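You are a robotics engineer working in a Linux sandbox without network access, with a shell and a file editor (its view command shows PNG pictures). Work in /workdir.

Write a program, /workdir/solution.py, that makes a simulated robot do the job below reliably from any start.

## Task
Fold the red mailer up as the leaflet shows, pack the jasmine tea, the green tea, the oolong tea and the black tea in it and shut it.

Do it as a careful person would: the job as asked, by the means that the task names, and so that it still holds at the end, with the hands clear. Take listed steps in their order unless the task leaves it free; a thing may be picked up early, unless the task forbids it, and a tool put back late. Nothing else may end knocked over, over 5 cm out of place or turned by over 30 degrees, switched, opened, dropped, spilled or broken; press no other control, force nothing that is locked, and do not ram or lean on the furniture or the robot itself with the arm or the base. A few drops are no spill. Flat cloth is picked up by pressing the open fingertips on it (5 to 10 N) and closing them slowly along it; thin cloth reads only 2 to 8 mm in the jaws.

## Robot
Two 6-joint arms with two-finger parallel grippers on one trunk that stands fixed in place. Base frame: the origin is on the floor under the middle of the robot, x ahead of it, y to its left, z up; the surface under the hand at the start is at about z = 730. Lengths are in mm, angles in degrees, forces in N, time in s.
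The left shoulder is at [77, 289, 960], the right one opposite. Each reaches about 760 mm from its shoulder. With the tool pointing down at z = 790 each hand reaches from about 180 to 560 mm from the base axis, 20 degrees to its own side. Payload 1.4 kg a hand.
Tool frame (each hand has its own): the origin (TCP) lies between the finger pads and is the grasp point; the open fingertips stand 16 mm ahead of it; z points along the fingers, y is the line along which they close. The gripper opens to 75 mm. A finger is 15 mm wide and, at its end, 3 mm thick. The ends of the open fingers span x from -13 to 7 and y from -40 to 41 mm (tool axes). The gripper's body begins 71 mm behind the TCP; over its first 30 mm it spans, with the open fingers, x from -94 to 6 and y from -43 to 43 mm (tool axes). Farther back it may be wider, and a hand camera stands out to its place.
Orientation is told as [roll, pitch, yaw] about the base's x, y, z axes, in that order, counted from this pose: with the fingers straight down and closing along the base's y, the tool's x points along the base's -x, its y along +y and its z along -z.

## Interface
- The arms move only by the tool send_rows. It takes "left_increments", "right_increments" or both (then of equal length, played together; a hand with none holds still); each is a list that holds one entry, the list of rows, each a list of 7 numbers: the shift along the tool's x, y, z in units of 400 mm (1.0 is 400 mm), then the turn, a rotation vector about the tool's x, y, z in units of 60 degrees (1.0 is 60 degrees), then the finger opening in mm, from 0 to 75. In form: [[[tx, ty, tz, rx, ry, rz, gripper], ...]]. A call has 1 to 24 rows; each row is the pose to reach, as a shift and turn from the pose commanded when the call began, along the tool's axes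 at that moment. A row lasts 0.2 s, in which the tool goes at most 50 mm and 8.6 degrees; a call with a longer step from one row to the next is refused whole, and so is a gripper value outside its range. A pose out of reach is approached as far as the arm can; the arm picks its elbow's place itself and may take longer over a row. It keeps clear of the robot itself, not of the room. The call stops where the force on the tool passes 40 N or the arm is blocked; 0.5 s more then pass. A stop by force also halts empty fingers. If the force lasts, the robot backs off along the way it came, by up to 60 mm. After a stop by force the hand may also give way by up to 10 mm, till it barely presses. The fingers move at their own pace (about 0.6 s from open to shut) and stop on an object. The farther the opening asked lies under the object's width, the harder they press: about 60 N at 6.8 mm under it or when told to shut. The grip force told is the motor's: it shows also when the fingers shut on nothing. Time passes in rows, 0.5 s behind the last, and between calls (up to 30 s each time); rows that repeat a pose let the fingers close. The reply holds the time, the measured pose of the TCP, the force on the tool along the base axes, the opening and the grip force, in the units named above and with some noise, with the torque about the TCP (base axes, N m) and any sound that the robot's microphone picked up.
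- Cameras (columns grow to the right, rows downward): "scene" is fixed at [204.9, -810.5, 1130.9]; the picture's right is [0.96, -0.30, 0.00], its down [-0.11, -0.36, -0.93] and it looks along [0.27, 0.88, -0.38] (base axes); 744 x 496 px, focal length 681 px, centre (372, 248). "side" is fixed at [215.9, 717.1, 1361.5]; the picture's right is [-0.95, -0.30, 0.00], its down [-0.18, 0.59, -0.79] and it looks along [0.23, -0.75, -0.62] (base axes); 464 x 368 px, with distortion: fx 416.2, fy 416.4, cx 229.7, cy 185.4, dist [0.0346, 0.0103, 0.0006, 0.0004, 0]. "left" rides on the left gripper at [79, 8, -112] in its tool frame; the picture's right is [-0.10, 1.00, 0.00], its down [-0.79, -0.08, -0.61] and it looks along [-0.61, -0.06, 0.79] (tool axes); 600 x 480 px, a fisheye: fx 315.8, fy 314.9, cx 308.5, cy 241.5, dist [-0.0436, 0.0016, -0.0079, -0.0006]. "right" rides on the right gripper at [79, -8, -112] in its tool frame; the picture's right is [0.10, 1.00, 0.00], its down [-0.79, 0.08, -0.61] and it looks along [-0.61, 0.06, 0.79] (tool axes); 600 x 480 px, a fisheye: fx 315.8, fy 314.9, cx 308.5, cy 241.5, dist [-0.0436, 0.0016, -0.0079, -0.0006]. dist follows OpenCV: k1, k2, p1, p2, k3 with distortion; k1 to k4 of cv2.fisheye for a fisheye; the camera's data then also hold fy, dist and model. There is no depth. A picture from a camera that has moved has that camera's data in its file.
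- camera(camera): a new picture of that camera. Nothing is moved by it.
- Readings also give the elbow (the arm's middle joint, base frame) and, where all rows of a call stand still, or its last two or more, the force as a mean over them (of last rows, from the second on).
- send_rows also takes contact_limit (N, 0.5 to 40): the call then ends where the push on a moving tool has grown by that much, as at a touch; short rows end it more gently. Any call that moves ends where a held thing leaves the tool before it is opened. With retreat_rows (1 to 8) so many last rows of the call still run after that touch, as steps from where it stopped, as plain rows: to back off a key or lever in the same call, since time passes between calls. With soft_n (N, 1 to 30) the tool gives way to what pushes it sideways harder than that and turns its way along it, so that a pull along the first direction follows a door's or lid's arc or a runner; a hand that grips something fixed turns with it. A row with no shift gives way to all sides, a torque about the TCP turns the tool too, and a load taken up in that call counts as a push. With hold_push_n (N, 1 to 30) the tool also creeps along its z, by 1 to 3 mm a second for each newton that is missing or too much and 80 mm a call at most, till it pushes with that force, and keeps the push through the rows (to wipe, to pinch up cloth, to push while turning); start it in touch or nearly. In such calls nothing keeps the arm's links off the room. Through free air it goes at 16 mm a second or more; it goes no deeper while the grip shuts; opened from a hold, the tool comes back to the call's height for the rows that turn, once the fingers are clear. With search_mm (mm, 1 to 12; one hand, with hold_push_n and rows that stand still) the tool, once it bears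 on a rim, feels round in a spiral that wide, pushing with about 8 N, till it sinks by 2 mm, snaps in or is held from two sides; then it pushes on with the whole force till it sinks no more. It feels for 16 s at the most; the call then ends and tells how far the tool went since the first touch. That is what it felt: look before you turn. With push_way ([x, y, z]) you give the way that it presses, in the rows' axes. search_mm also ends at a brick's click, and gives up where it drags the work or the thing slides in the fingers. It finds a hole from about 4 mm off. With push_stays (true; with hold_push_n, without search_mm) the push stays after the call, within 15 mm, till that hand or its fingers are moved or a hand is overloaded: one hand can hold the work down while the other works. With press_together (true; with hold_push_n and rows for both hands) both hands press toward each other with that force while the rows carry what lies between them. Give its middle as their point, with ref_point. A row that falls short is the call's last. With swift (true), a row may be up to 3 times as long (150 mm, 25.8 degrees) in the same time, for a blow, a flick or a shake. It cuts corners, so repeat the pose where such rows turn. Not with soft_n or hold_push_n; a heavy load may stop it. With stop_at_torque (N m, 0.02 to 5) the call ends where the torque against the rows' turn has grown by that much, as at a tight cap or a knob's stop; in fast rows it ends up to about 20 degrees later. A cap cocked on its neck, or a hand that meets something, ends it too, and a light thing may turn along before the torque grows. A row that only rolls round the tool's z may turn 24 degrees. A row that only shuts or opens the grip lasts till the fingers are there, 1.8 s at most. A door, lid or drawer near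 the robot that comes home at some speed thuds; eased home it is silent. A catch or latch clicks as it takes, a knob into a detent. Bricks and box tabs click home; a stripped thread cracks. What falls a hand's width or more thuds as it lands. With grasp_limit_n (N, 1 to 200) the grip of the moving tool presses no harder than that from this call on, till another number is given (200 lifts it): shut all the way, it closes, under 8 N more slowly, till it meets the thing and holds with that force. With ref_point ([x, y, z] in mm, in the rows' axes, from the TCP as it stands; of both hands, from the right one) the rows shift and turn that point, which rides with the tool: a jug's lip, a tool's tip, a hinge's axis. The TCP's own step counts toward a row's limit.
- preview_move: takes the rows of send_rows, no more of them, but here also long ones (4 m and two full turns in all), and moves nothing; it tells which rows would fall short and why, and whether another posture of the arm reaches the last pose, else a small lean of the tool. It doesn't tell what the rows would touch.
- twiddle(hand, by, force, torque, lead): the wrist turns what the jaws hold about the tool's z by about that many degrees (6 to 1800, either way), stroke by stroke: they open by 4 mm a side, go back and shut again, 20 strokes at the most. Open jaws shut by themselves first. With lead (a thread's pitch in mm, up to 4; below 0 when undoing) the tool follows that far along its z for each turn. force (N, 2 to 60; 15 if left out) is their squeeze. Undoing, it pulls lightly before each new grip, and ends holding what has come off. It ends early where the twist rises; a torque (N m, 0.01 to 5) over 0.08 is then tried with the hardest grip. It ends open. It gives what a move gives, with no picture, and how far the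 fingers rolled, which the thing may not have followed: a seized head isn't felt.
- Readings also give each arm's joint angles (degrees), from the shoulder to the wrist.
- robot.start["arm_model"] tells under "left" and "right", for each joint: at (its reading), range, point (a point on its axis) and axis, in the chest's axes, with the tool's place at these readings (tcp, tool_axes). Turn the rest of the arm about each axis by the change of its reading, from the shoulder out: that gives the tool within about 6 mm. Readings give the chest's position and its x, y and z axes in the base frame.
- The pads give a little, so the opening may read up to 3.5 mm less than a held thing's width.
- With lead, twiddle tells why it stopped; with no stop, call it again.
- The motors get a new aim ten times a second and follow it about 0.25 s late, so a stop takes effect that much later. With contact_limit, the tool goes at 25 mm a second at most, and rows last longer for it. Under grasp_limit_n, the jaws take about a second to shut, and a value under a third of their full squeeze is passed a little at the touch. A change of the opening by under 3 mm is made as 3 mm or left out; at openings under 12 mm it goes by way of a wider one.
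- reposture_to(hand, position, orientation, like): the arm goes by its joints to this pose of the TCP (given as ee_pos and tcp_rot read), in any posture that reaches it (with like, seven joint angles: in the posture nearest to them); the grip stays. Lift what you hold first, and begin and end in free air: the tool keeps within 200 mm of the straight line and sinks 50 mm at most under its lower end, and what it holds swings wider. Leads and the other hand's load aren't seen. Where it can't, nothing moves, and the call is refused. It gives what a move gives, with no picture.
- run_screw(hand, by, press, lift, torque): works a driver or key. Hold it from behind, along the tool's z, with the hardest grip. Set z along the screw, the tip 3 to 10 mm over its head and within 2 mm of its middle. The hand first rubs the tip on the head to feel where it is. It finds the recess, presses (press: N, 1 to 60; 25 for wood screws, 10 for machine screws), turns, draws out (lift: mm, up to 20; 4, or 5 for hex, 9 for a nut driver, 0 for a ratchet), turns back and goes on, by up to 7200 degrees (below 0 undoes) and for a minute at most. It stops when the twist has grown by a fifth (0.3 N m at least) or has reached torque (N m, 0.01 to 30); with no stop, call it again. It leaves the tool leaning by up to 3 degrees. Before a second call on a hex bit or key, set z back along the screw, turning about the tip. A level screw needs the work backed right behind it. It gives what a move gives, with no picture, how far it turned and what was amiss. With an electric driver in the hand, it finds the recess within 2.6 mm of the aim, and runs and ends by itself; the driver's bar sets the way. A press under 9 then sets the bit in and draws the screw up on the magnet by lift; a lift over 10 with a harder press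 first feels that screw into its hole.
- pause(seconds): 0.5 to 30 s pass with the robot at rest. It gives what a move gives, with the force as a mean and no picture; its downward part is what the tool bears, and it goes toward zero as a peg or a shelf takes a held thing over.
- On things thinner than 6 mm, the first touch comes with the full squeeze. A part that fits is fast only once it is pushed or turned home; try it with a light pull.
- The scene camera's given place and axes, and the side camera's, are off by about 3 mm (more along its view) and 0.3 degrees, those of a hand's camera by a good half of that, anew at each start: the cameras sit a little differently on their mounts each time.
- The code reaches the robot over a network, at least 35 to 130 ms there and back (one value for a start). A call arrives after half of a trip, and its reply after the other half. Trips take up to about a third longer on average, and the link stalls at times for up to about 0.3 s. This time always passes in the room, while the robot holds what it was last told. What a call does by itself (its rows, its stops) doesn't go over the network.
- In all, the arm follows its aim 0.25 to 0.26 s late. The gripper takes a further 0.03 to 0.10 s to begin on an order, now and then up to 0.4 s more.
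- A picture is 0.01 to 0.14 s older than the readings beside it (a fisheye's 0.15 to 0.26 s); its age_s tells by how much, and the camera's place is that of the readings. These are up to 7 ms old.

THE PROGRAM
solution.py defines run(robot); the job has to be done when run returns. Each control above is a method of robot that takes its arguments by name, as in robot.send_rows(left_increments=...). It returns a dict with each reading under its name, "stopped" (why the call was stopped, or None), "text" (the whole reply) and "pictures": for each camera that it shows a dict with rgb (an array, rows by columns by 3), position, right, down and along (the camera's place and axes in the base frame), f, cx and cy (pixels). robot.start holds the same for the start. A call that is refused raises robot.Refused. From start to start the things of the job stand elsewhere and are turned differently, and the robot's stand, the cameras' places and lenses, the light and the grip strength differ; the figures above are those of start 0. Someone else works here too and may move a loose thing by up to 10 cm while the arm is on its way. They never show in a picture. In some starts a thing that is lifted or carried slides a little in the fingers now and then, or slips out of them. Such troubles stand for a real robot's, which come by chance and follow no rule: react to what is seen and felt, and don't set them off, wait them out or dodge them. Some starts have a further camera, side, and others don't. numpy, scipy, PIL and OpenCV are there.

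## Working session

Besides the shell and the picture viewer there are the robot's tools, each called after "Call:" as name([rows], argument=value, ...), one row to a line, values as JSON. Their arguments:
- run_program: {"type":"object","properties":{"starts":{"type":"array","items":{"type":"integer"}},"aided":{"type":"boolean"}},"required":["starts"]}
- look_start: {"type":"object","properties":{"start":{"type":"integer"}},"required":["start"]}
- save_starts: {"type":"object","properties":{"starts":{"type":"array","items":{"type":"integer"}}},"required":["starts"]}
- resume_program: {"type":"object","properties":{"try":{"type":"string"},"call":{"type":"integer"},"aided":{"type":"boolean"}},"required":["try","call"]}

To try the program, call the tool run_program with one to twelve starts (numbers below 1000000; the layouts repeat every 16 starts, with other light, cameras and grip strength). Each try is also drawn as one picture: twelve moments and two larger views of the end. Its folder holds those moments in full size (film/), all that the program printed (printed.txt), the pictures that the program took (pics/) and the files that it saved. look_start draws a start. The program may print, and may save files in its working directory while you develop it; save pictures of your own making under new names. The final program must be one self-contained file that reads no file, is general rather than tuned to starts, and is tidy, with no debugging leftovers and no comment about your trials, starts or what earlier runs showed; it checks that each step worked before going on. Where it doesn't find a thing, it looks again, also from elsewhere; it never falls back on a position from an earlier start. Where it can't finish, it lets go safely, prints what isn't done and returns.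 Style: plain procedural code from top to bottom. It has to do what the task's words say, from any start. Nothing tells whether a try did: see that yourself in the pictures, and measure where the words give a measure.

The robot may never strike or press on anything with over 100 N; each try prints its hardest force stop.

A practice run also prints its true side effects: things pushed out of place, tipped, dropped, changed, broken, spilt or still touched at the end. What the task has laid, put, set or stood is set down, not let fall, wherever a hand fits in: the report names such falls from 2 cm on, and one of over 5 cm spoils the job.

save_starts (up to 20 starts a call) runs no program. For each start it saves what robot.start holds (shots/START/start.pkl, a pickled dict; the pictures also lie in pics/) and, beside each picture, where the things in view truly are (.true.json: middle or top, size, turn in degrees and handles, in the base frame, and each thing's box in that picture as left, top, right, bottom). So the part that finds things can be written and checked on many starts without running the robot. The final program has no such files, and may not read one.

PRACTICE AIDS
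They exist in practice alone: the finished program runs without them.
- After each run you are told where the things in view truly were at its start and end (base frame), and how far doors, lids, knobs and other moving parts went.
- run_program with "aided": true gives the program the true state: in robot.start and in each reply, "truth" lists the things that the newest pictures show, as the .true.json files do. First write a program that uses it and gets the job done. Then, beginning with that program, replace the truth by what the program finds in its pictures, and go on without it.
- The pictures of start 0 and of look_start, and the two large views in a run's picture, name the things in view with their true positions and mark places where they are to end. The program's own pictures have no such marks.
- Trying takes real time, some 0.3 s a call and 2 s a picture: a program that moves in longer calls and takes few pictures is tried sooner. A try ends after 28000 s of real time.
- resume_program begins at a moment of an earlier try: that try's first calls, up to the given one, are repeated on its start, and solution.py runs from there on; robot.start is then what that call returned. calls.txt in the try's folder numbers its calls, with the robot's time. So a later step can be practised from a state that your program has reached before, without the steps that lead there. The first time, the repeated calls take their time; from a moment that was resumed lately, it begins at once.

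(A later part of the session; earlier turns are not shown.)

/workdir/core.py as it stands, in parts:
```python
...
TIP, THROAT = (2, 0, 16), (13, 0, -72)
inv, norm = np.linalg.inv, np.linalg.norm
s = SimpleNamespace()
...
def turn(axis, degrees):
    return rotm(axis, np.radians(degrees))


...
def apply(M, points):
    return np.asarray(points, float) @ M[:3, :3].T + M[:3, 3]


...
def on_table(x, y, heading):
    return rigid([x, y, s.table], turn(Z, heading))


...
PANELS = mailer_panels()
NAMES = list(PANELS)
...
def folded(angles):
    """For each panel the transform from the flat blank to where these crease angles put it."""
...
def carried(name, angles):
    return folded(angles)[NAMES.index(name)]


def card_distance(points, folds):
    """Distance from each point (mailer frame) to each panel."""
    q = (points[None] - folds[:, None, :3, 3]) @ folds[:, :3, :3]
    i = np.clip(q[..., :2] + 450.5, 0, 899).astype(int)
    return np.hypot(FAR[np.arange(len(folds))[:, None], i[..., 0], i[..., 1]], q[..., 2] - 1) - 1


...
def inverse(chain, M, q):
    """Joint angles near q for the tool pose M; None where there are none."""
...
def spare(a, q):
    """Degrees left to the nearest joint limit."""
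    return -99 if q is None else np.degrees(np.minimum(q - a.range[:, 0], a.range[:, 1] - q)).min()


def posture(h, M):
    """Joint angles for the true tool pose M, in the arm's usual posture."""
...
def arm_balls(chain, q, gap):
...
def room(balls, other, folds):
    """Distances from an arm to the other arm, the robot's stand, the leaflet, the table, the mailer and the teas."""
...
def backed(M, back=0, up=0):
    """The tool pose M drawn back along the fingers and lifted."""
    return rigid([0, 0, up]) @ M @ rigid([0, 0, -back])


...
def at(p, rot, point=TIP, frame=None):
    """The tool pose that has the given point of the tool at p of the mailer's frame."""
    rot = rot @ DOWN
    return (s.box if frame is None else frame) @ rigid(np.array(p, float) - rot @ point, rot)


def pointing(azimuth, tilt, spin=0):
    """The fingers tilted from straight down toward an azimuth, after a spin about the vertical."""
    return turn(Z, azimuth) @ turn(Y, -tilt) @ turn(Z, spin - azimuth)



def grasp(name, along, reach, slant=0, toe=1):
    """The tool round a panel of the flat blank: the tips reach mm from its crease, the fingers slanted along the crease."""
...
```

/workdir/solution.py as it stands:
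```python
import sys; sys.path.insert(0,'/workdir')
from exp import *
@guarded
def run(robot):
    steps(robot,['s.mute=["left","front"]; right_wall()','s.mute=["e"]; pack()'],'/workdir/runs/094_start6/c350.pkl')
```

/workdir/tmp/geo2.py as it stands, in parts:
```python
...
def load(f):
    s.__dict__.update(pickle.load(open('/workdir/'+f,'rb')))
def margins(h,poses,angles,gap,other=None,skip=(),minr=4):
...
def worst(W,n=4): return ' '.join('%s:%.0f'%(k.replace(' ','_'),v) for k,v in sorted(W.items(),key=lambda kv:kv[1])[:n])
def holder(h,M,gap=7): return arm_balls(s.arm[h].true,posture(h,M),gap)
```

```bash
cd /workdir; cat tmp/t1.py; grep -n "def corner" -A25 steps.py; ls runs | tail -5; ls runs/095_start6 runs/095_start6/film
```

```text
from geo2 import *
load('runs/095_start6/c493.pkl'); print({k:round(v) for k,v in s.angles.items()})
base={**s.angles,'back':90,'front':90,'lid':0}
out=[]
for x,y,hd in product((380,400),(-40,0,40),(0,12,24)):
  s.box=on_table(x,y,hd); other=holder(R,at([0,-89,35],turn(Y,-35)))
  for slant,toe in product((-45,-60,-75,-90),(1,-1)):
    G=grasp('tuck',55,24,slant,toe)
    A=[{**base,'tuck':t} for t in range(0,151,15)]
    P=[s.box@carried('tuck',a)@G for a in A]
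    W=margins(L,[backed(P[0],45)]+P,A[:1]+A,[36]+[2]*len(A),other,('tuck',))
    out.append((min(W.values()),x,y,hd,slant,toe,worst(W)))
for o in sorted(out,reverse=True)[:12]: print(*o[1:])
46:def corner(h,lean,tilt,gap,up=0,a=84):
47-    B=apply(carried('lid',{'back':90,'lid':lean}),[114.7+a,0,-up])
48-    return at(B,pointing(0,tilt,-SIDE[h]*90),(2,SIDE[h]*gap/2,16))
091_start6
092_start6
093_start6
094_start6
095_start6
runs/095_start6:
c420.pkl
c493.pkl
calls.txt
film
film.png
pics
printed.txt
solution.py
sv354.pkl
sv368.pkl
sv376.pkl
sv391.pkl
sv420.pkl
sv424.pkl
sv439.pkl

runs/095_start6/film:
00_500s.png
01_525s.png
02_544s.png
03_558s.png
04_586s.png
05_618s.png
06_624s.png
07_627s.png
08_642s.png
09_677s.png
10_716s.png
11_753s.png
```

View /workdir/runs/095_start6/film.png

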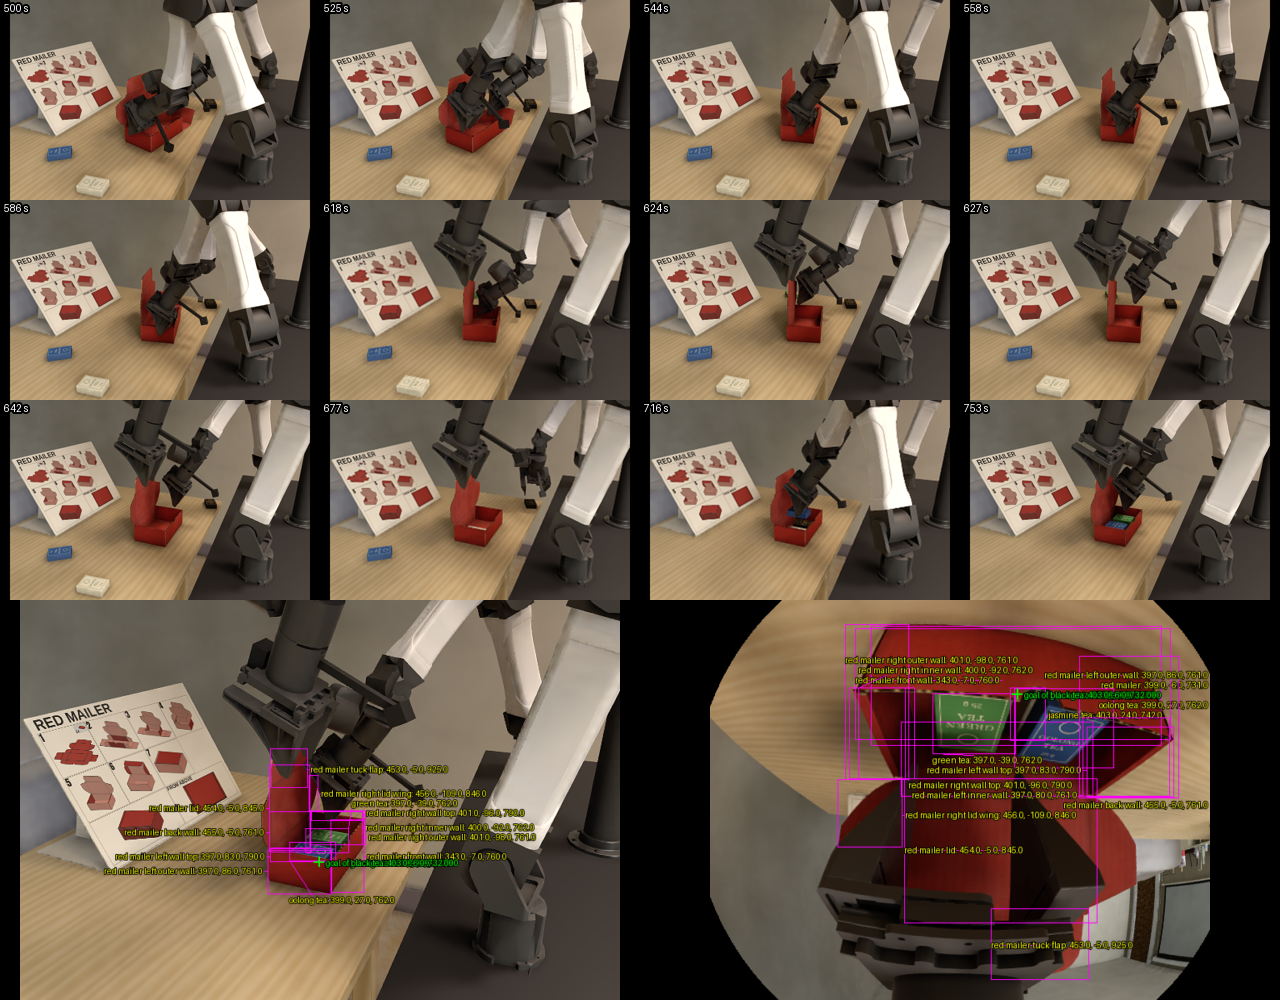

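View /workdir/start0/pics/000_scene.png

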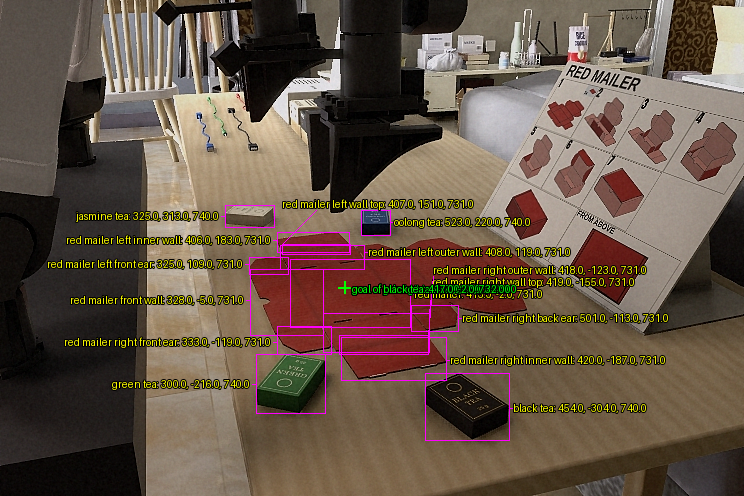

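```bash
cd /workdir/tmp; cat > t1.py <<'E'
from geo2 import *
load('runs/095_start6/c493.pkl')
base={**s.angles,'back':90,'front':90,'lid':0}
out=[]
taus=list(range(0,151,10))
for x,y,hd in product((385,420),(-40,10,60),(-15,0,15,30)):
  s.box=on_table(x,y,hd); M=at([0,-89,35],turn(Y,-35)); 
  hw=margins(R,[M],base,8,None,('right outer','right top','right inner','right back ear','right front ear'))
  other=holder(R,M)
  for along,slant,toe in product((50,),(0,-20,-40,-60,-80),(1,-1)):
    G=grasp('tuck',along,24,slant,toe)
    A=[{**base,'tuck':t} for t in taus]
    P=[s.box@carried('tuck',a)@G for a in A]
    W0=margins(L,[backed(P[0],45),P[0]],A[0],36,other,('tuck',))
    if min(W0.values())<3: continue
    top=0
    for t,p,a in zip(taus,P,A):
        W=margins(L,[p],a,2,other,('tuck',))
        if min(W.values())<4: break
        top=t
    out.append((top,min(W0.values()),x,y,hd,along,slant,toe,worst(W,3),'|',worst(W0,2),'|',worst(hw,1)))
for o in sorted(out,reverse=True)[:25]: print(o[0],*o[2:])
E
OMP_NUM_THREADS=1 python t1.py
```

```text
90 385 -40 30 50 -20 -1 j4:-29 stand:-18 j6:-8 | j4:22 lid:28 | lid:8
90 420 10 30 50 -20 -1 j4:-25 j6:2 stand:5 | j4:20 lid:28 | lid:8
90 420 -40 30 50 -20 -1 j4:-20 j6:-1 stand:10 | j4:17 reach:19 | lid:8
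80 420 10 30 50 -40 -1 j4:-7 stand:12 lid:20 | lid:28 tuck:33 | lid:8
80 420 60 30 50 -40 -1 j4:-15 stand:10 lid:20 | lid:28 tuck:33 | lid:8
80 420 -40 30 50 -40 -1 j4:2 stand:14 lid:20 | lid:28 tuck:33 | lid:8
80 385 -40 30 50 -40 -1 j4:-1 stand:8 lid:20 | lid:28 tuck:33 | lid:8
80 385 10 30 50 -40 -1 j4:-11 stand:7 lid:20 | lid:28 tuck:33 | right_wing:8
80 385 10 15 50 -40 -1 j4:-18 stand:7 j3:20 | lid:28 tuck:33 | right_wing:8
80 385 -40 15 50 -40 -1 j4:-8 stand:8 lid:20 | lid:28 tuck:33 | right_wing:8
80 385 60 30 50 -40 -1 j4:-21 stand:7 j3:17 | lid:28 tuck:33 | right_wing:8
80 420 10 15 50 -40 -1 j4:-12 stand:16 lid:20 | lid:28 tuck:33 | right_wing:8
80 420 -40 15 50 -40 -1 j4:-4 stand:20 lid:20 | lid:28 tuck:33 | lid:8
80 385 -40 0 50 -40 -1 j4:-12 stand:14 lid:20 | lid:28 j4:28 | right_wing:8
80 420 -40 30 50 -60 -1 j4:-9 stand:13 lid:19 | lid:27 tuck:33 | lid:8
80 420 -40 0 50 -60 -1 j4:-7 lid:19 tuck:23 | lid:27 j5:33 | right_wing:8
80 385 60 30 50 -20 -1 j4:-5 stand:9 j5:18 | j4:24 lid:28 | right_wing:8
80 385 10 30 50 -20 -1 j4:4 stand:11 j5:13 | j4:24 lid:28 | right_wing:8
80 420 60 30 50 -20 -1 j4:-2 stand:20 lid:22 | j4:21 lid:28 | lid:8
80 420 -40 0 50 -40 -1 j4:-7 lid:20 tuck:22 | reach:20 j4:22 | right_wing:8
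80 420 60 0 50 -40 1 j4:-12 left_wing:10 lid:20 | j4:19 j6:23 | right_wing:8
80 420 10 0 50 -40 -1 j4:-14 lid:20 tuck:22 | j4:19 reach:25 | right_wing:8
80 385 10 15 50 -20 -1 j4:-5 stand:8 lid:22 | j4:17 lid:28 | right_wing:8
80 420 10 0 50 -40 1 j4:-9 left_wing:10 lid:20 | j6:15 j4:25 | right_wing:8
80 385 -40 15 50 -20 -1 j4:3 stand:10 lid:22 | j4:15 reach:20 | right_wing:8
```

```bash
cd /workdir; ls runs | sed -n 80,90p; for r in 083 084; do cat runs/${r}_start6/solution.py; cut -c1-260 runs/${r}_start6/printed.txt | tail -30; done
```

```text
076_start6
077_start6
078_start6
079_start6
080_start6
081_start6
082_start6
083_start6
084_start6
085_start6
086_start6
import sys; sys.path.insert(0,'/workdir')
from steps import *
@guarded
def run(robot):
    load(robot,'/workdir/runs/082_start6/c19.pkl'); s.mute=['ear','inner','top','outer']
    park(L)
    swing([R],{},on_table(400,0,-20),down=2)
    let_go(R,(-15,0,45),30); s.angles['lid']=0
    G=grasp('right wing',165,-12,-22)
    way=-(carried('right wing',s.angles)@G)[:3,2]*80
    travel(R,rigid(s.box[:3,:3]@way)@s.box@carried('right wing',{**s.angles,'right wing':0})@G,40)
    survey(('scene',R,L),bent={'back':3,'lid':3,'right wing':5,'front':3})
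    take(R,'right wing',G,{'right wing':0},way,40); anchor(R,3)
    save('c20')
    sweep(L,'left wing',170,40,[(0,(-80,60,110)),(90,(-70,50,85)),(176,(-30,55,75)),(115,(-60,52,80))])
    sweep(L,'tuck',20,38,[(0,(-72,45,-103)),(90,(-50,35,-95)),(174,(-25,40,-85)),(120,(-25,50,-85))])
    take(L,'front',inv(carried('front',s.angles))@at([-55,48,38],pointing(-90,35,-90),frame=np.eye(4)),{},(-8,15,35),24); anchor(L,8)
    let_go(R,way,30); trace('free',R)
    sweep(R,'right wing',168,40,[(0,(105,60,0)),(90,(80,60,-15)),(176,(35,70,-35)),(115,(70,63,-20))])
    let_go(L,(-8,15,35),24); park(L); park(R)
    survey(('scene',R,L),bent={'back':3,'lid':5,'right wing':5,'left wing':5,'tuck':5})
    save('c21')
swung r [ -5.9 -87.6  32. ] g 7.6 17.5 F [3.2, 3.5, -1.6]  T 401 -3 -19  front=89 back=91 rw=13
survey [404.3  -4.4] -19.2 q 0.92 n 653 {'back': '89+-0', 'lid': '2+-1', 'right wing': '15+-1', 'front': '88+-1'}  T 402 -3 -20  front=89 back=91 rw=13
take r [ 54.4 -71.4 107.1] g 38.6 0.0 F [-4.1, -2.3, 2.9]  T 402 -3 -20  front=89 back=91 rw=13
took r [ 56.6 -70.3 109.9] g 2.0 35.3 F [0.0, 1.1, 0.1]  T 401 -3 -19  front=89 back=91 rw=3
CHECKPOINT c20 call 333
over l [ 51.9  45.6 113.6] g 0.0 43.9 F [0.5, 1.4, 3.1]  T 404 0 -22 2 rw=-2 lid=1 lw=172
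over l [ 71.1  22.7 155.5] g 0.0 43.4 F [-5.7, 5.9, 3.7]  T 393 -3 -16  front=89 back=90 rw=5 lw=90 tuck=62
take l [-59.8  50.1  35.4] g 24.4 0.1 F [-2.1, 2.5, 2.9]  T 389 1 -16  front=90 rw=3 lw=90
took l [-61.1  50.2  35.4] g 2.2 34.7 F [1.8, -0.1, 0.0]  T 395 0 -18  front=91 rw=2 lw=89
free r [  42.4 -142.5  139.8] g 30.0 0.1 F [4.6, 1.0, -0.8]  T 395 0 -18  front=91 back=91 rw=10 lw=89
over r [ 49.9 -43.7 111.3] g 0.0 10.9 F [-3.6, -2.2, 3.9]  T 395 0 -19  front=91 rw=169 lid=-6 tuck=34
survey [399.3  -1.1] -18.8 q 0.78 n 702 {'back': '89+-1', 'lid': '-0+-1', 'right wing': '90+-2', 'left wing': '93+-5', 'tuck': '98+-4'}  T 395 0 -19  rw=88 lid=-1 lw=89 tuck=33
CHECKPOINT c21 call 363
import sys; sys.path.insert(0,'/workdir')
from steps import *
import core
def overfold(h, name, along, radius, keys, point=TIP):
    poses, forces = arc(name, along, radius, keys, point)
    top = int(np.argmax(norm(forces, axis=1))) + 1
    for i in range(0,top,4):
        j=min(i+4,top)
        follow(h, poses[i:j], forces=forces[i:j], lever=point, hold=0 if j<top else 1); show('o',h)
    follow(h, poses[top:], forces=forces[top:], lever=point, hold=0)
    s.angles[name] = sprung(max(k for k, _ in keys))
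import steps; steps.overfold=overfold
@guarded
def run(robot):
    load(robot,'/workdir/runs/083_start6/c20.pkl'); s.mute=['ear','inner','top','outer']
    regrip(R,grasp('right wing',165,12,-22),50)
    swing([R],{'right wing':50},down=3)
    save('c20b')
    sweep(L,'tuck',20,42,[(0,(-72,45,-103)),(90,(-50,35,-95)),(174,(-25,40,-85)),(120,(-25,50,-85))])
    look('tuck','scene')
    sweep(L,'left wing',170,40,[(0,(-80,60,110)),(90,(-70,50,85)),(176,(-30,55,75)),(115,(-60,52,80))])
    look('lw','scene')
    save('c20c')
swung r [ 57.3 -88.8 131. ] g 0.0 32.7 F [0.4, -1.6, -4.9]  T 418 -95 19  front=89 back=60 rw=14 lid=-4
CHECKPOINT c20b call 337
o l tip [ 38.8  33.2 226.9] err [ 4.  13.2 20.9] [-3. -6.  2.] F [5.9, -2.7, 0.6] g 0.0  T 418 -95 19  front=89 back=60 lid=-4
o l tip [ 21.3  33.  197.5] err [ 5.7 13.  13. ] [-2. -5.  2.] F [6.4, -2.9, 1.5] g 0.0  T 418 -95 19  front=89 back=60 lid=-4
o l tip [ 29.3  32.9 170.4] err [14.3 12.9 15.3] [-2. -6.  2.] F [1.3, 0.8, 2.6] g 0.0  T 418 -95 19  front=89 back=60 lid=-4
o l tip [ 59.8  33.6 160.1] err [25.2 13.6 28. ] [-2. -8.  3.] F [-1.0, 2.3, 1.5] g 0.0  T 418 -95 19  front=89 back=60 lid=-4
o l tip [ 83.1  32.8 171.1] err [34.  12.8 43.8] [ -3. -11.   3.] F [-4.5, 5.4, -0.2] g 0.0  T 418 -95 19  front=89 back=60 lid=-4
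tuck T 418 -95 19  front=89 back=60 rw=14 lid=-4
o l tip [ 53.5 123.8 136.3] err [16.1  6.1 21.6] [-3. -6.  2.] F [7.8, 2.6, -3.5] g 0.0  T 418 -95 19  front=89 back=60 lid=-4
o l tip [ 36.2 102.7 135.1] err [17.4  5.2 20.8] [-4. -6.  2.] F [8.0, 1.4, -3.1] g 0.0  T 418 -95 19  front=89 back=60 lid=-4
o l tip [ 34.1  71.9 137.1] err [16.4  2.7 22.8] [-4. -6.  1.] F [6.9, 0.8, -2.4] g 0.0  T 418 -95 19  front=89 back=60 lid=-4
o l tip [ 64.7  56.7 146.9] err [28.  10.  32.2] [-3. -9.  3.] F [6.2, -0.5, -3.1] g 0.0  T 418 -95 19  front=89 back=60 lid=-4
o l tip [ 83.7  55.7 154.2] err [32.8 13.4 39.3] [ -2. -10.   4.] F [1.8, 0.1, 2.9] g 0.0  T 418 -95 19  front=89 back=60 lid=-4
lw T 418 -95 19  front=89 back=60 lid=-4
CHECKPOINT c20c call 358
```

```bash
cd /workdir/tmp; cat > t1.py <<'E'
from geo2 import *
load('runs/095_start6/c493.pkl')
base={**s.angles,'back':90,'front':90,'lid':0}
out=[]
taus=list(range(0,161,10))
a=s.arm[L]
for x,y,hd in product((400,450,490),(-140,-70,0,70),(-45,-30,-15,0,15,30,45)):
  s.box=on_table(x,y,hd)
  for along,slant,toe in product((55,),(-20,-40,-55,-70,-85),(1,-1)):
    G=grasp('tuck',along,24,slant,toe)
    top=-1; q=None
    for t in taus:
        M=s.box@carried('tuck',{**base,'tuck':t})@G
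        q=posture(L,M) if q is None else inverse(a.true,M,q)
        if spare(a,q)<4 or q[2]<np.radians(45): break
        top=t
    if top>=90: out.append((top,x,y,hd,along,slant,toe,None if q is None else np.degrees(q).round()))
for o in sorted(out,key=lambda o:-o[0])[:40]: print(*o)
E
OMP_NUM_THREADS=1 python t1.py
```

```text
130 450 -70 -15 55 -85 1 [ 18.  80.  62. -90.   9.  79.]
120 450 -140 -15 55 -85 -1 [  27.   75.   84.  -81.   17. -118.]
110 400 -140 -15 55 -85 -1 [  30.   65.  104.  -86.   20. -113.]
110 450 -140 0 55 -85 -1 [  30.   63.  108.  -84.   36. -117.]
110 490 -140 0 55 -85 -1 [  28.   67.   97.  -77.   33. -117.]
110 490 -140 15 55 -85 -1 [  33.   62.  111.  -84.   53. -119.]
110 490 -70 0 55 -85 -1 [  19.   64.  105.  -84.   25. -115.]
100 400 -70 -15 55 -70 1 [ 19.  62. 103. -91.  26.  86.]
100 450 -70 -15 55 -85 -1 [ 19.  65. 100. -89.  10. -96.]
100 490 -140 0 55 -70 -1 [  33.   65.  105.  -87.   53. -105.]
100 490 -140 30 55 -40 -1 [  57.   74.   91.  -94.  135. -119.]
100 490 -140 30 55 -55 -1 [  54.   67.  106.  -93.  118. -114.]
100 490 -140 30 55 -85 -1 [  41.   56.  120.  -86.   77. -111.]
100 490 -140 45 55 -40 -1 [  61.   82.   74.  -94.  152. -132.]
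100 490 -140 45 55 -55 -1 [  60.   70.   97.  -91.  138. -120.]
100 490 -140 45 55 -70 -1 [  56.   62.  111.  -89.  121. -114.]
100 490 -140 45 55 -85 -1 [  50.   56.  121.  -86.  101. -112.]
100 490 0 0 55 -70 1 [  8.  63. 101. -87.  29.  83.]
100 490 0 0 55 -85 -1 [  10.   60.  113.  -89.   16. -104.]
100 490 70 0 55 -70 1 [ -1.  64. 101. -95.  21.  90.]
90 400 -140 -15 55 -55 1 [ 30.  58. 110. -84.  51.  85.]
90 400 -140 -15 55 -70 -1 [ 35.  56. 119. -89.  41. -96.]
90 400 -140 0 55 -40 -1 [  57.   57.  124.  -97.  107. -100.]
90 400 -140 0 55 -85 -1 [  34.   52.  124.  -86.   41. -100.]
90 400 -140 15 55 -40 -1 [  64.   58.  119.  -95.  129. -104.]
90 400 -140 30 55 -40 -1 [  69.   62.  109.  -92.  149. -109.]
90 400 -140 30 55 -55 -1 [  66.   56.  123.  -94.  131. -104.]
90 400 -140 45 55 -40 -1 [  72.   70.   92.  -97.  166. -124.]
90 400 -140 45 55 -55 -1 [  71.   60.  112.  -90.  151. -109.]
90 400 -140 45 55 -70 -1 [  68.   54.  125.  -91.  134. -104.]
90 400 -70 -15 55 -55 1 [ 22.  56. 119. -91.  43.  87.]
90 400 -70 -15 55 -85 -1 [ 21.  56. 118. -89.  12. -94.]
90 400 -70 15 55 -20 -1 [  63.   61.  119. -104.  148. -109.]
90 400 -70 30 55 -20 -1 [  66.   68.  104. -111.  165. -126.]
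90 400 -70 30 55 -40 -1 [  65.   58.  127. -104.  145. -108.]
90 400 -70 45 55 -40 -1 [  69.   63.  113. -106.  163. -120.]
90 400 0 -15 55 -55 1 [ 12.  55. 123. -98.  33.  90.]
90 400 0 -15 55 -70 1 [ 11.  58. 110. -91.  17.  93.]
90 400 0 30 55 -20 -1 [  62.   62.  123. -118.  161. -119.]
90 450 -140 0 55 -55 -1 [ 44.  57. 120. -91.  79. -99.]
```

```bash
cd /workdir/tmp; cat > opt.py <<'E'
"search attitudes for a sweep"
from geo2 import *
def score(h,M,A,name,other,gap=0,skip=()):
    a=s.arm[h]; q=posture(h,M)
    if spare(a,q)<0: return -99,{}
    b=arm_balls(a.true,q,gap); F=folded(A); d=room(b,other,F)
    d={k:v for k,v in d.items() if not k.endswith('tea') and k!='mailer'}
    sp=np.degrees(np.minimum(q-a.range[:,0],a.range[:,1]-q))
    for j in range(6): d['j%d'%(j+1)]=sp[j]
    d['reach']=np.degrees(q[2])-40
    D=card_distance(apply(inv(s.box),b[:,:3]),F)-b[:,3]
    dep=norm(b[:,:3]-apply(M,TIP),axis=1)
    for k,n in enumerate(NAMES):
        d[n]=((D[k]+2)/np.minimum(dep,50)*60)[dep>16].min() if n==name else D[k].min()+(10 if n in skip else 0)
    return min(d.values()),d
def search(h,name,along,radius,angles,base,other,grid,maxturn=28,skip=(),cap=22):
    R_=[pointing(*g) for g in grid]; S=[]
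    for t in angles:
        A={**base,name:t}; _,p,d,_=PANELS[name]
        spot=apply(carried(name,A),np.array([*p,-1.])+np.array([*d,0])*radius+np.abs([d[1],d[0],0])*along)
        S.append([score(h,at(spot,r),A,name,other,0,skip) for r in R_])
    V=np.minimum(np.array([[x[0] for x in row] for row in S]),cap)
    Rm=np.array(R_).reshape(-1,9); ang=np.degrees(np.arccos(np.clip((Rm@Rm.T-1)/2,-1,1)))
    best=V[0]; cost=np.zeros(len(grid)); back=[]
    for v in V[1:]:
        m=np.where(ang<=maxturn,np.minimum(best[None,:],v[:,None]),-99); c=cost[None,:]+(ang/20)**2
        k=(m-c*.5).argmax(1); i=np.arange(len(k)); best,cost=m[i,k],c[i,k]; back.append(k)
    j=(best-cost*.5).argmax(); path=[j]
    for k in back[::-1]: path.append(k[path[-1]])
    for t,row,j in zip(angles,S,path[::-1]): print(t,grid[j],worst(row[j][1]))
E
cat > t1.py <<'E'
from opt import *
load('runs/095_start6/c493.pkl')
base={**s.angles,'back':90,'front':90,'lid':0,'left wing':90,'right wing':0}
for box in ((400,0,0),(400,0,-20),(400,-20,15)):
  s.box=on_table(*box); print(box)
  for along,slant,toe in product((165,185),(-10,-22,-35,-50),(1,-1)):
    G=grasp('right wing',along,-12,slant,toe); M=s.box@carried('right wing',base)@G
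    W=margins(R,[backed(M,70),M],base,[36,2],None,('right wing','lid'))
    if min(W.values())>0: print('  ',along,slant,toe,worst(W))
E
OMP_NUM_THREADS=1 python t1.py
```

```text
(400, 0, 0)
   165 -10 1 right_wing:8 j5:9 j6:20 tuck:22
   165 -22 1 right_wing:8 tuck:12 j5:21 lid:22
   165 -22 -1 right_wing:8 j6:10 j5:22 right_top:33
   165 -35 1 tuck:0 right_wing:8 lid:18 j5:35
   165 -35 -1 right_wing:8 j6:14 lid:32 j5:34
   165 -50 -1 right_wing:8 j6:13 lid:24 tuck:25
   185 -10 1 right_wing:8 j5:9 tuck:14 j6:20
   185 -22 1 tuck:6 right_wing:8 j5:21 lid:29
   185 -22 -1 right_wing:8 j6:10 j5:22 tuck:26
   185 -35 1 tuck:0 right_wing:11 lid:23 j5:35
   185 -35 -1 right_wing:8 j6:14 tuck:20 lid:32
   185 -50 -1 right_wing:9 tuck:13 j6:13 lid:24
(400, 0, -20)
   165 -10 1 right_wing:8 j5:20 tuck:22 j4:22
   165 -22 1 right_wing:8 tuck:12 lid:22 j5:30
   165 -35 1 tuck:0 right_wing:8 lid:18 j5:43
   185 -10 1 right_wing:8 tuck:14 j5:20 j3:27
   185 -22 1 tuck:6 right_wing:8 lid:29 j5:30
   185 -35 1 tuck:0 right_wing:11 lid:23 j5:43
(400, -20, 15)
   165 -35 1 tuck:0 j4:5 right_wing:8 j6:14
   165 -35 -1 j4:6 right_wing:8 reach:17 lid:32
   165 -50 -1 right_wing:8 j4:12 reach:23 lid:24
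   185 -35 1 tuck:0 j4:1 right_wing:11 j6:14
   185 -35 -1 j4:2 right_wing:8 reach:16 tuck:20
   185 -50 -1 j4:8 right_wing:9 tuck:13 reach:20
```

```bash
cd /workdir/tmp; cat > t1.py <<'E'
from opt import *
load('runs/095_start6/c493.pkl')
base={**s.angles,'back':90,'front':90,'lid':0,'left wing':90,'right wing':0}
grid=list(product(range(-120,31,30),(25,40,55),range(-180,180,30)))
k=int(sys.argv[1])
s.box=on_table(400,0,(-10,0)[k])
G=grasp('right wing',*((165,-12,-15,1),(175,-12,-30,-1))[k]); other=holder(R,s.box@carried('right wing',base)@G,2)
for along in (-40,-15):
    print(k,along); search(L,'tuck',along,42,(0,40,80,120,155),base,other,grid,36)
E
(OMP_NUM_THREADS=1 python t1.py 0 > o0.txt &  OMP_NUM_THREADS=1 python t1.py 1 > o1.txt; wait); cat o0.txt o1.txt
```

```text
0 -40
0 (0, 40, 0) tuck:14 reach:32 lid:39 arm:45
40 (0, 55, 0) tuck:18 lid:40 arm:50 j5:53
80 (0, 55, 0) tuck:25 lid:40 j5:52 arm:52
120 (0, 55, 0) lid:34 arm:41 tuck:47 right_wing:52
155 (0, 55, 0) lid:16 arm:26 tuck:32 right_wing:40
0 -15
0 (-30, 25, 0) tuck:16 reach:16 j4:28 lid:40
40 (-30, 25, 0) tuck:17 reach:30 j4:34 lid:40
80 (0, 25, 0) reach:33 j4:34 lid:38 tuck:42
120 (0, 40, 0) lid:31 tuck:47 arm:49 reach:58
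155 (0, 55, 0) lid:16 tuck:32 arm:43 j5:55
1 -40
0 (-30, 55, -90) tuck:16 lid:38 arm:45 right_wing:59
40 (-60, 25, -90) tuck:18 reach:25 arm:31 j4:31
80 (-60, 40, -90) tuck:29 lid:38 right_wing:57 arm:58
120 (-60, 40, -90) lid:34 tuck:40 arm:40 left_wing:44
155 (-60, 40, -90) lid:16 arm:21 tuck:22 left_wing:23
1 -15
0 (-30, 25, 0) tuck:16 reach:20 j4:29 lid:40
40 (-30, 25, 0) tuck:17 reach:32 j4:35 lid:40
80 (0, 25, 0) reach:30 j4:30 lid:38 tuck:42
120 (0, 40, 0) lid:31 arm:46 tuck:47 reach:53
155 (0, 55, 0) lid:16 tuck:32 arm:44 j5:47
```

```bash
cd /workdir/tmp; python - <<'E'
import re
t=open('opt.py').read()
t=t.replace("""    return min(d.values()),d""","""    n=-(s.box@carried(name,A))[:3,2]; inc=np.degrees(np.arcsin(-M[:3,2]@n))
    if A[name]<70: d[name]=inc+52-A[name]*.55
    else: d[name]=min(d[name],inc)
    return min(d.values()),d""")
open('opt.py','w').write(t)
E
cat > t1.py <<'E'
from opt import *
load('runs/095_start6/c493.pkl')
base={**s.angles,'back':90,'front':90,'lid':0,'left wing':0,'right wing':0}
k=int(sys.argv[1])
for hd in (0,-12):
  s.box=on_table(400,0,hd); print(k,hd)
  if k==0:
    grid=list(product(range(-90,-10,15),(40,52,64),range(-180,180,30)))
    other=holder(R,s.box@carried('right wing',base)@grasp('right wing',165,-12,-15),2)
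    search(L,'left wing',172,40,(0,45,90,135,176),base,other,grid,25)
  else:
    base.update({'left wing':90,'tuck':85})
    grid=list(product(range(15,100,15),(45,57,69),range(-180,180,30)))
    M=at([-55,48,38],pointing(-90,35,-90)); other=holder(L,M,2); print(worst(margins(L,[backed(M,40),M],base,[24,2],None,('front',))))
    search(R,'right wing',168,40,(0,45,90,135,176),base,other,grid,25)
E
(OMP_NUM_THREADS=1 python t1.py 0 > o0.txt &  OMP_NUM_THREADS=1 python t1.py 1 > o1.txt; wait); cat o0.txt o1.txt
```

```text
0 0
0 (-30, 52, -60) left_wing:9 tuck:17 lid:26 j3:39
45 (-15, 52, -60) left_wing:4 lid:35 j3:37 tuck:39
90 (-15, 64, -60) left_wing:3 j3:30 lid:38 j4:46
135 (-15, 64, -60) left_wing:6 lid:27 j3:37 tuck:46
176 (-15, 64, -60) lid:2 left_wing:24 tuck:24 j3:43
0 -12
0 (-30, 52, -60) left_wing:9 tuck:17 lid:26 j3:47
45 (-15, 52, -60) left_wing:4 lid:35 j3:39 tuck:39
90 (-15, 64, -60) left_wing:3 j3:29 lid:38 j4:42
135 (-15, 64, -60) left_wing:5 lid:27 j3:34 j4:45
176 (-15, 64, -60) lid:2 left_wing:24 tuck:24 j3:41
1 0
tuck:2 left_wing:6 left_inner:10 left_top:11
0 (45, 45, -30) right_wing:22 lid:35 j3:49 tuck:57
45 (30, 45, -30) right_wing:17 lid:36 j3:38 tuck:44
90 (30, 57, -30) right_wing:16 j3:26 tuck:34 lid:36
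135 (30, 57, -30) tuck:9 right_wing:25 lid:25 j3:31
176 (30, 69, -30) lid:1 tuck:5 right_wing:10 j4:28
1 -12
tuck:2 left_wing:6 left_inner:10 left_top:11
0 (45, 45, -30) right_wing:22 lid:35 j3:36 tuck:57
45 (30, 45, -30) right_wing:17 j3:30 lid:36 tuck:44
90 (30, 57, -30) right_wing:16 j3:21 tuck:34 lid:36
135 (30, 57, -30) tuck:9 right_wing:25 lid:25 j3:27
176 (30, 69, -30) lid:1 tuck:5 right_wing:10 j3:26
```

```bash
cd /workdir/tmp; cat > t1.py <<'E'
from opt import *
load('runs/095_start6/c493.pkl')
base={**s.angles,'back':90,'front':90,'lid':0,'left wing':0,'right wing':0}
k=int(sys.argv[1])
s.box=on_table(400,0,-5)
if k==0:
    grid=list(product(range(-90,-10,15),(40,52,64),range(-180,180,30)))
    other=holder(R,s.box@carried('right wing',base)@grasp('right wing',165,-12,-15),2)
    search(L,'left wing',168,40,(0,45,90,135,176),base,other,grid,20,('lid',),16)
    base.update({'left wing':90,'tuck':80}); out=[]
    for v,tilt,spin in product((45,60),(25,35,45,55),(-90,90)):
        M=at([-55,v,40],pointing(-90,tilt,spin)); W=margins(L,[backed(M,40),M],base,[24,2],None,('front',)); out.append((min(W.values()),'front',v,tilt,spin,worst(W)))
    for u,tilt in product((-30,-20),(35,45,55)):
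        M=at([u,89,40],turn(Y,-tilt)); W=margins(L,[backed(M,40),M],base,[24,8],None,('left outer','left inner','left top','left front ear','left back ear')); out.append((min(W.values()),'left',u,tilt,worst(W,8)))
    for o in sorted(out,reverse=True)[:10]: print(*o[1:])
else:
    base.update({'left wing':90,'tuck':80})
    grid=list(product(range(15,100,15),(45,57,69),range(-180,180,30)))
    M=at([-55,55,40],pointing(-90,45,-90)); other=holder(L,M,2)
    search(R,'right wing',163,40,(0,45,90,135,176),base,other,grid,20,('lid',),16)
E
(OMP_NUM_THREADS=1 python t1.py 0 > o0.txt &  OMP_NUM_THREADS=1 python t1.py 1 > o1.txt; wait); cat o0.txt o1.txt
```

```text
0 (-30, 40, -120) left_wing:18 j6:21 lid:37 tuck:37
45 (-30, 52, -120) left_wing:15 j6:24 j3:28 lid:46
90 (-15, 64, -120) left_wing:13 j6:24 j3:25 j4:31
135 (-15, 64, -120) left_wing:18 j6:25 j3:32 j4:36
176 (-15, 64, -120) lid:12 j6:24 front:28 left_inner:37
front 45 45 -90 tuck:5 left_inner:6 left_top:7 left_front_ear:10
front 60 25 -90 left_wing:4 left_inner:7 left_top:8 tuck:9
front 45 35 -90 left_wing:4 tuck:5 left_inner:14 left_top:14
front 60 35 -90 left_top:2 left_inner:2 tuck:5 left_front_ear:6
left -20 45 left_wing:2 front:4 stand:13 tuck:16 left_outer:20 left_top:21 left_inner:21 left_front_ear:25
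front 45 25 -90 left_wing:-1 tuck:9 left_inner:21 left_top:22
front 45 55 -90 left_inner:-1 left_top:-0 left_outer:3 left_front_ear:4
left -20 55 front:-2 stand:5 left_outer:16 left_top:17 left_inner:18 left_wing:19 left_front_ear:20 j3:25
left -30 45 front:-3 stand:3 left_wing:9 tuck:21 left_outer:22 left_top:24 left_inner:24 left_front_ear:26
front 60 45 -90 left_inner:-3 left_top:-3 left_front_ear:1 left_outer:2
0 (60, 69, 150) j6:11 j3:20 j4:21 right_wing:24
45 (60, 69, 150) j4:14 j6:14 j3:14 right_wing:41
90 (60, 69, 150) j4:11 j3:14 right_wing:17 j6:18
135 (60, 69, 150) j4:15 j6:19 j3:20 lid:35
176 (45, 69, 150) lid:11 tuck:11 j6:13 j4:15
```

```bash
cd /workdir/tmp; cat > t1.py <<'E'
from opt import *
load('runs/095_start6/c493.pkl')
base={**s.angles,'back':90,'front':90,'lid':0,'left wing':0,'right wing':0}
k=int(sys.argv[1])
s.box=on_table(405,0,-8)
if k==0:
    grid=list(product((-90,-75,-60,-45,-30,-20),(44,54,64),(-150,-135,-120,-100,-80,-60,-30,0,30,60,90)))
    other=holder(R,s.box@carried('right wing',base)@grasp('right wing',165,-12,-15),2)
    search(L,'left wing',166,40,(0,45,90,135,176),base,other,grid,22,('lid',),22)
else:
    base.update({'left wing':90,'tuck':78})
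    grid=list(product((90,75,60,45,30,20),(46,56,66),(150,135,120,100,80,60,30,0,-30,-60,-90)))
    M=at([-55,45,40],pointing(-90,40,-90)); other=holder(L,M,2)
    search(R,'right wing',163,40,(0,45,90,135,176),base,other,grid,22,('lid',),22)
E
sed -i "s/(10 if n in skip else 0)/(20 if n in skip else 0)/" opt.py
(OMP_NUM_THREADS=1 python t1.py 0 > o0.txt &  OMP_NUM_THREADS=1 python t1.py 1 > o1.txt; wait); cat o0.txt o1.txt
```

```text
0 (-45, 44, 60) left_wing:23 j6:51 lid:54 left_outer:57
45 (-45, 44, 60) left_wing:27 j6:49 j3:51 left_outer:53
90 (-45, 54, 60) left_wing:23 j3:40 j6:42 left_top:48
135 (-30, 54, 60) left_wing:34 j3:37 j6:39 tuck:44
176 (-20, 64, 60) left_wing:16 lid:22 tuck:27 j3:35
0 (45, 56, 135) right_wing:16 j3:22 j6:23 tuck:42
45 (30, 56, 135) right_wing:15 j3:21 j6:25 j4:42
90 (30, 56, 135) right_wing:14 j3:24 j6:28 arm:34
135 (30, 66, 135) arm:10 j6:26 j4:26 j3:27
176 (45, 66, 150) tuck:9 j6:15 arm:20 lid:20
```

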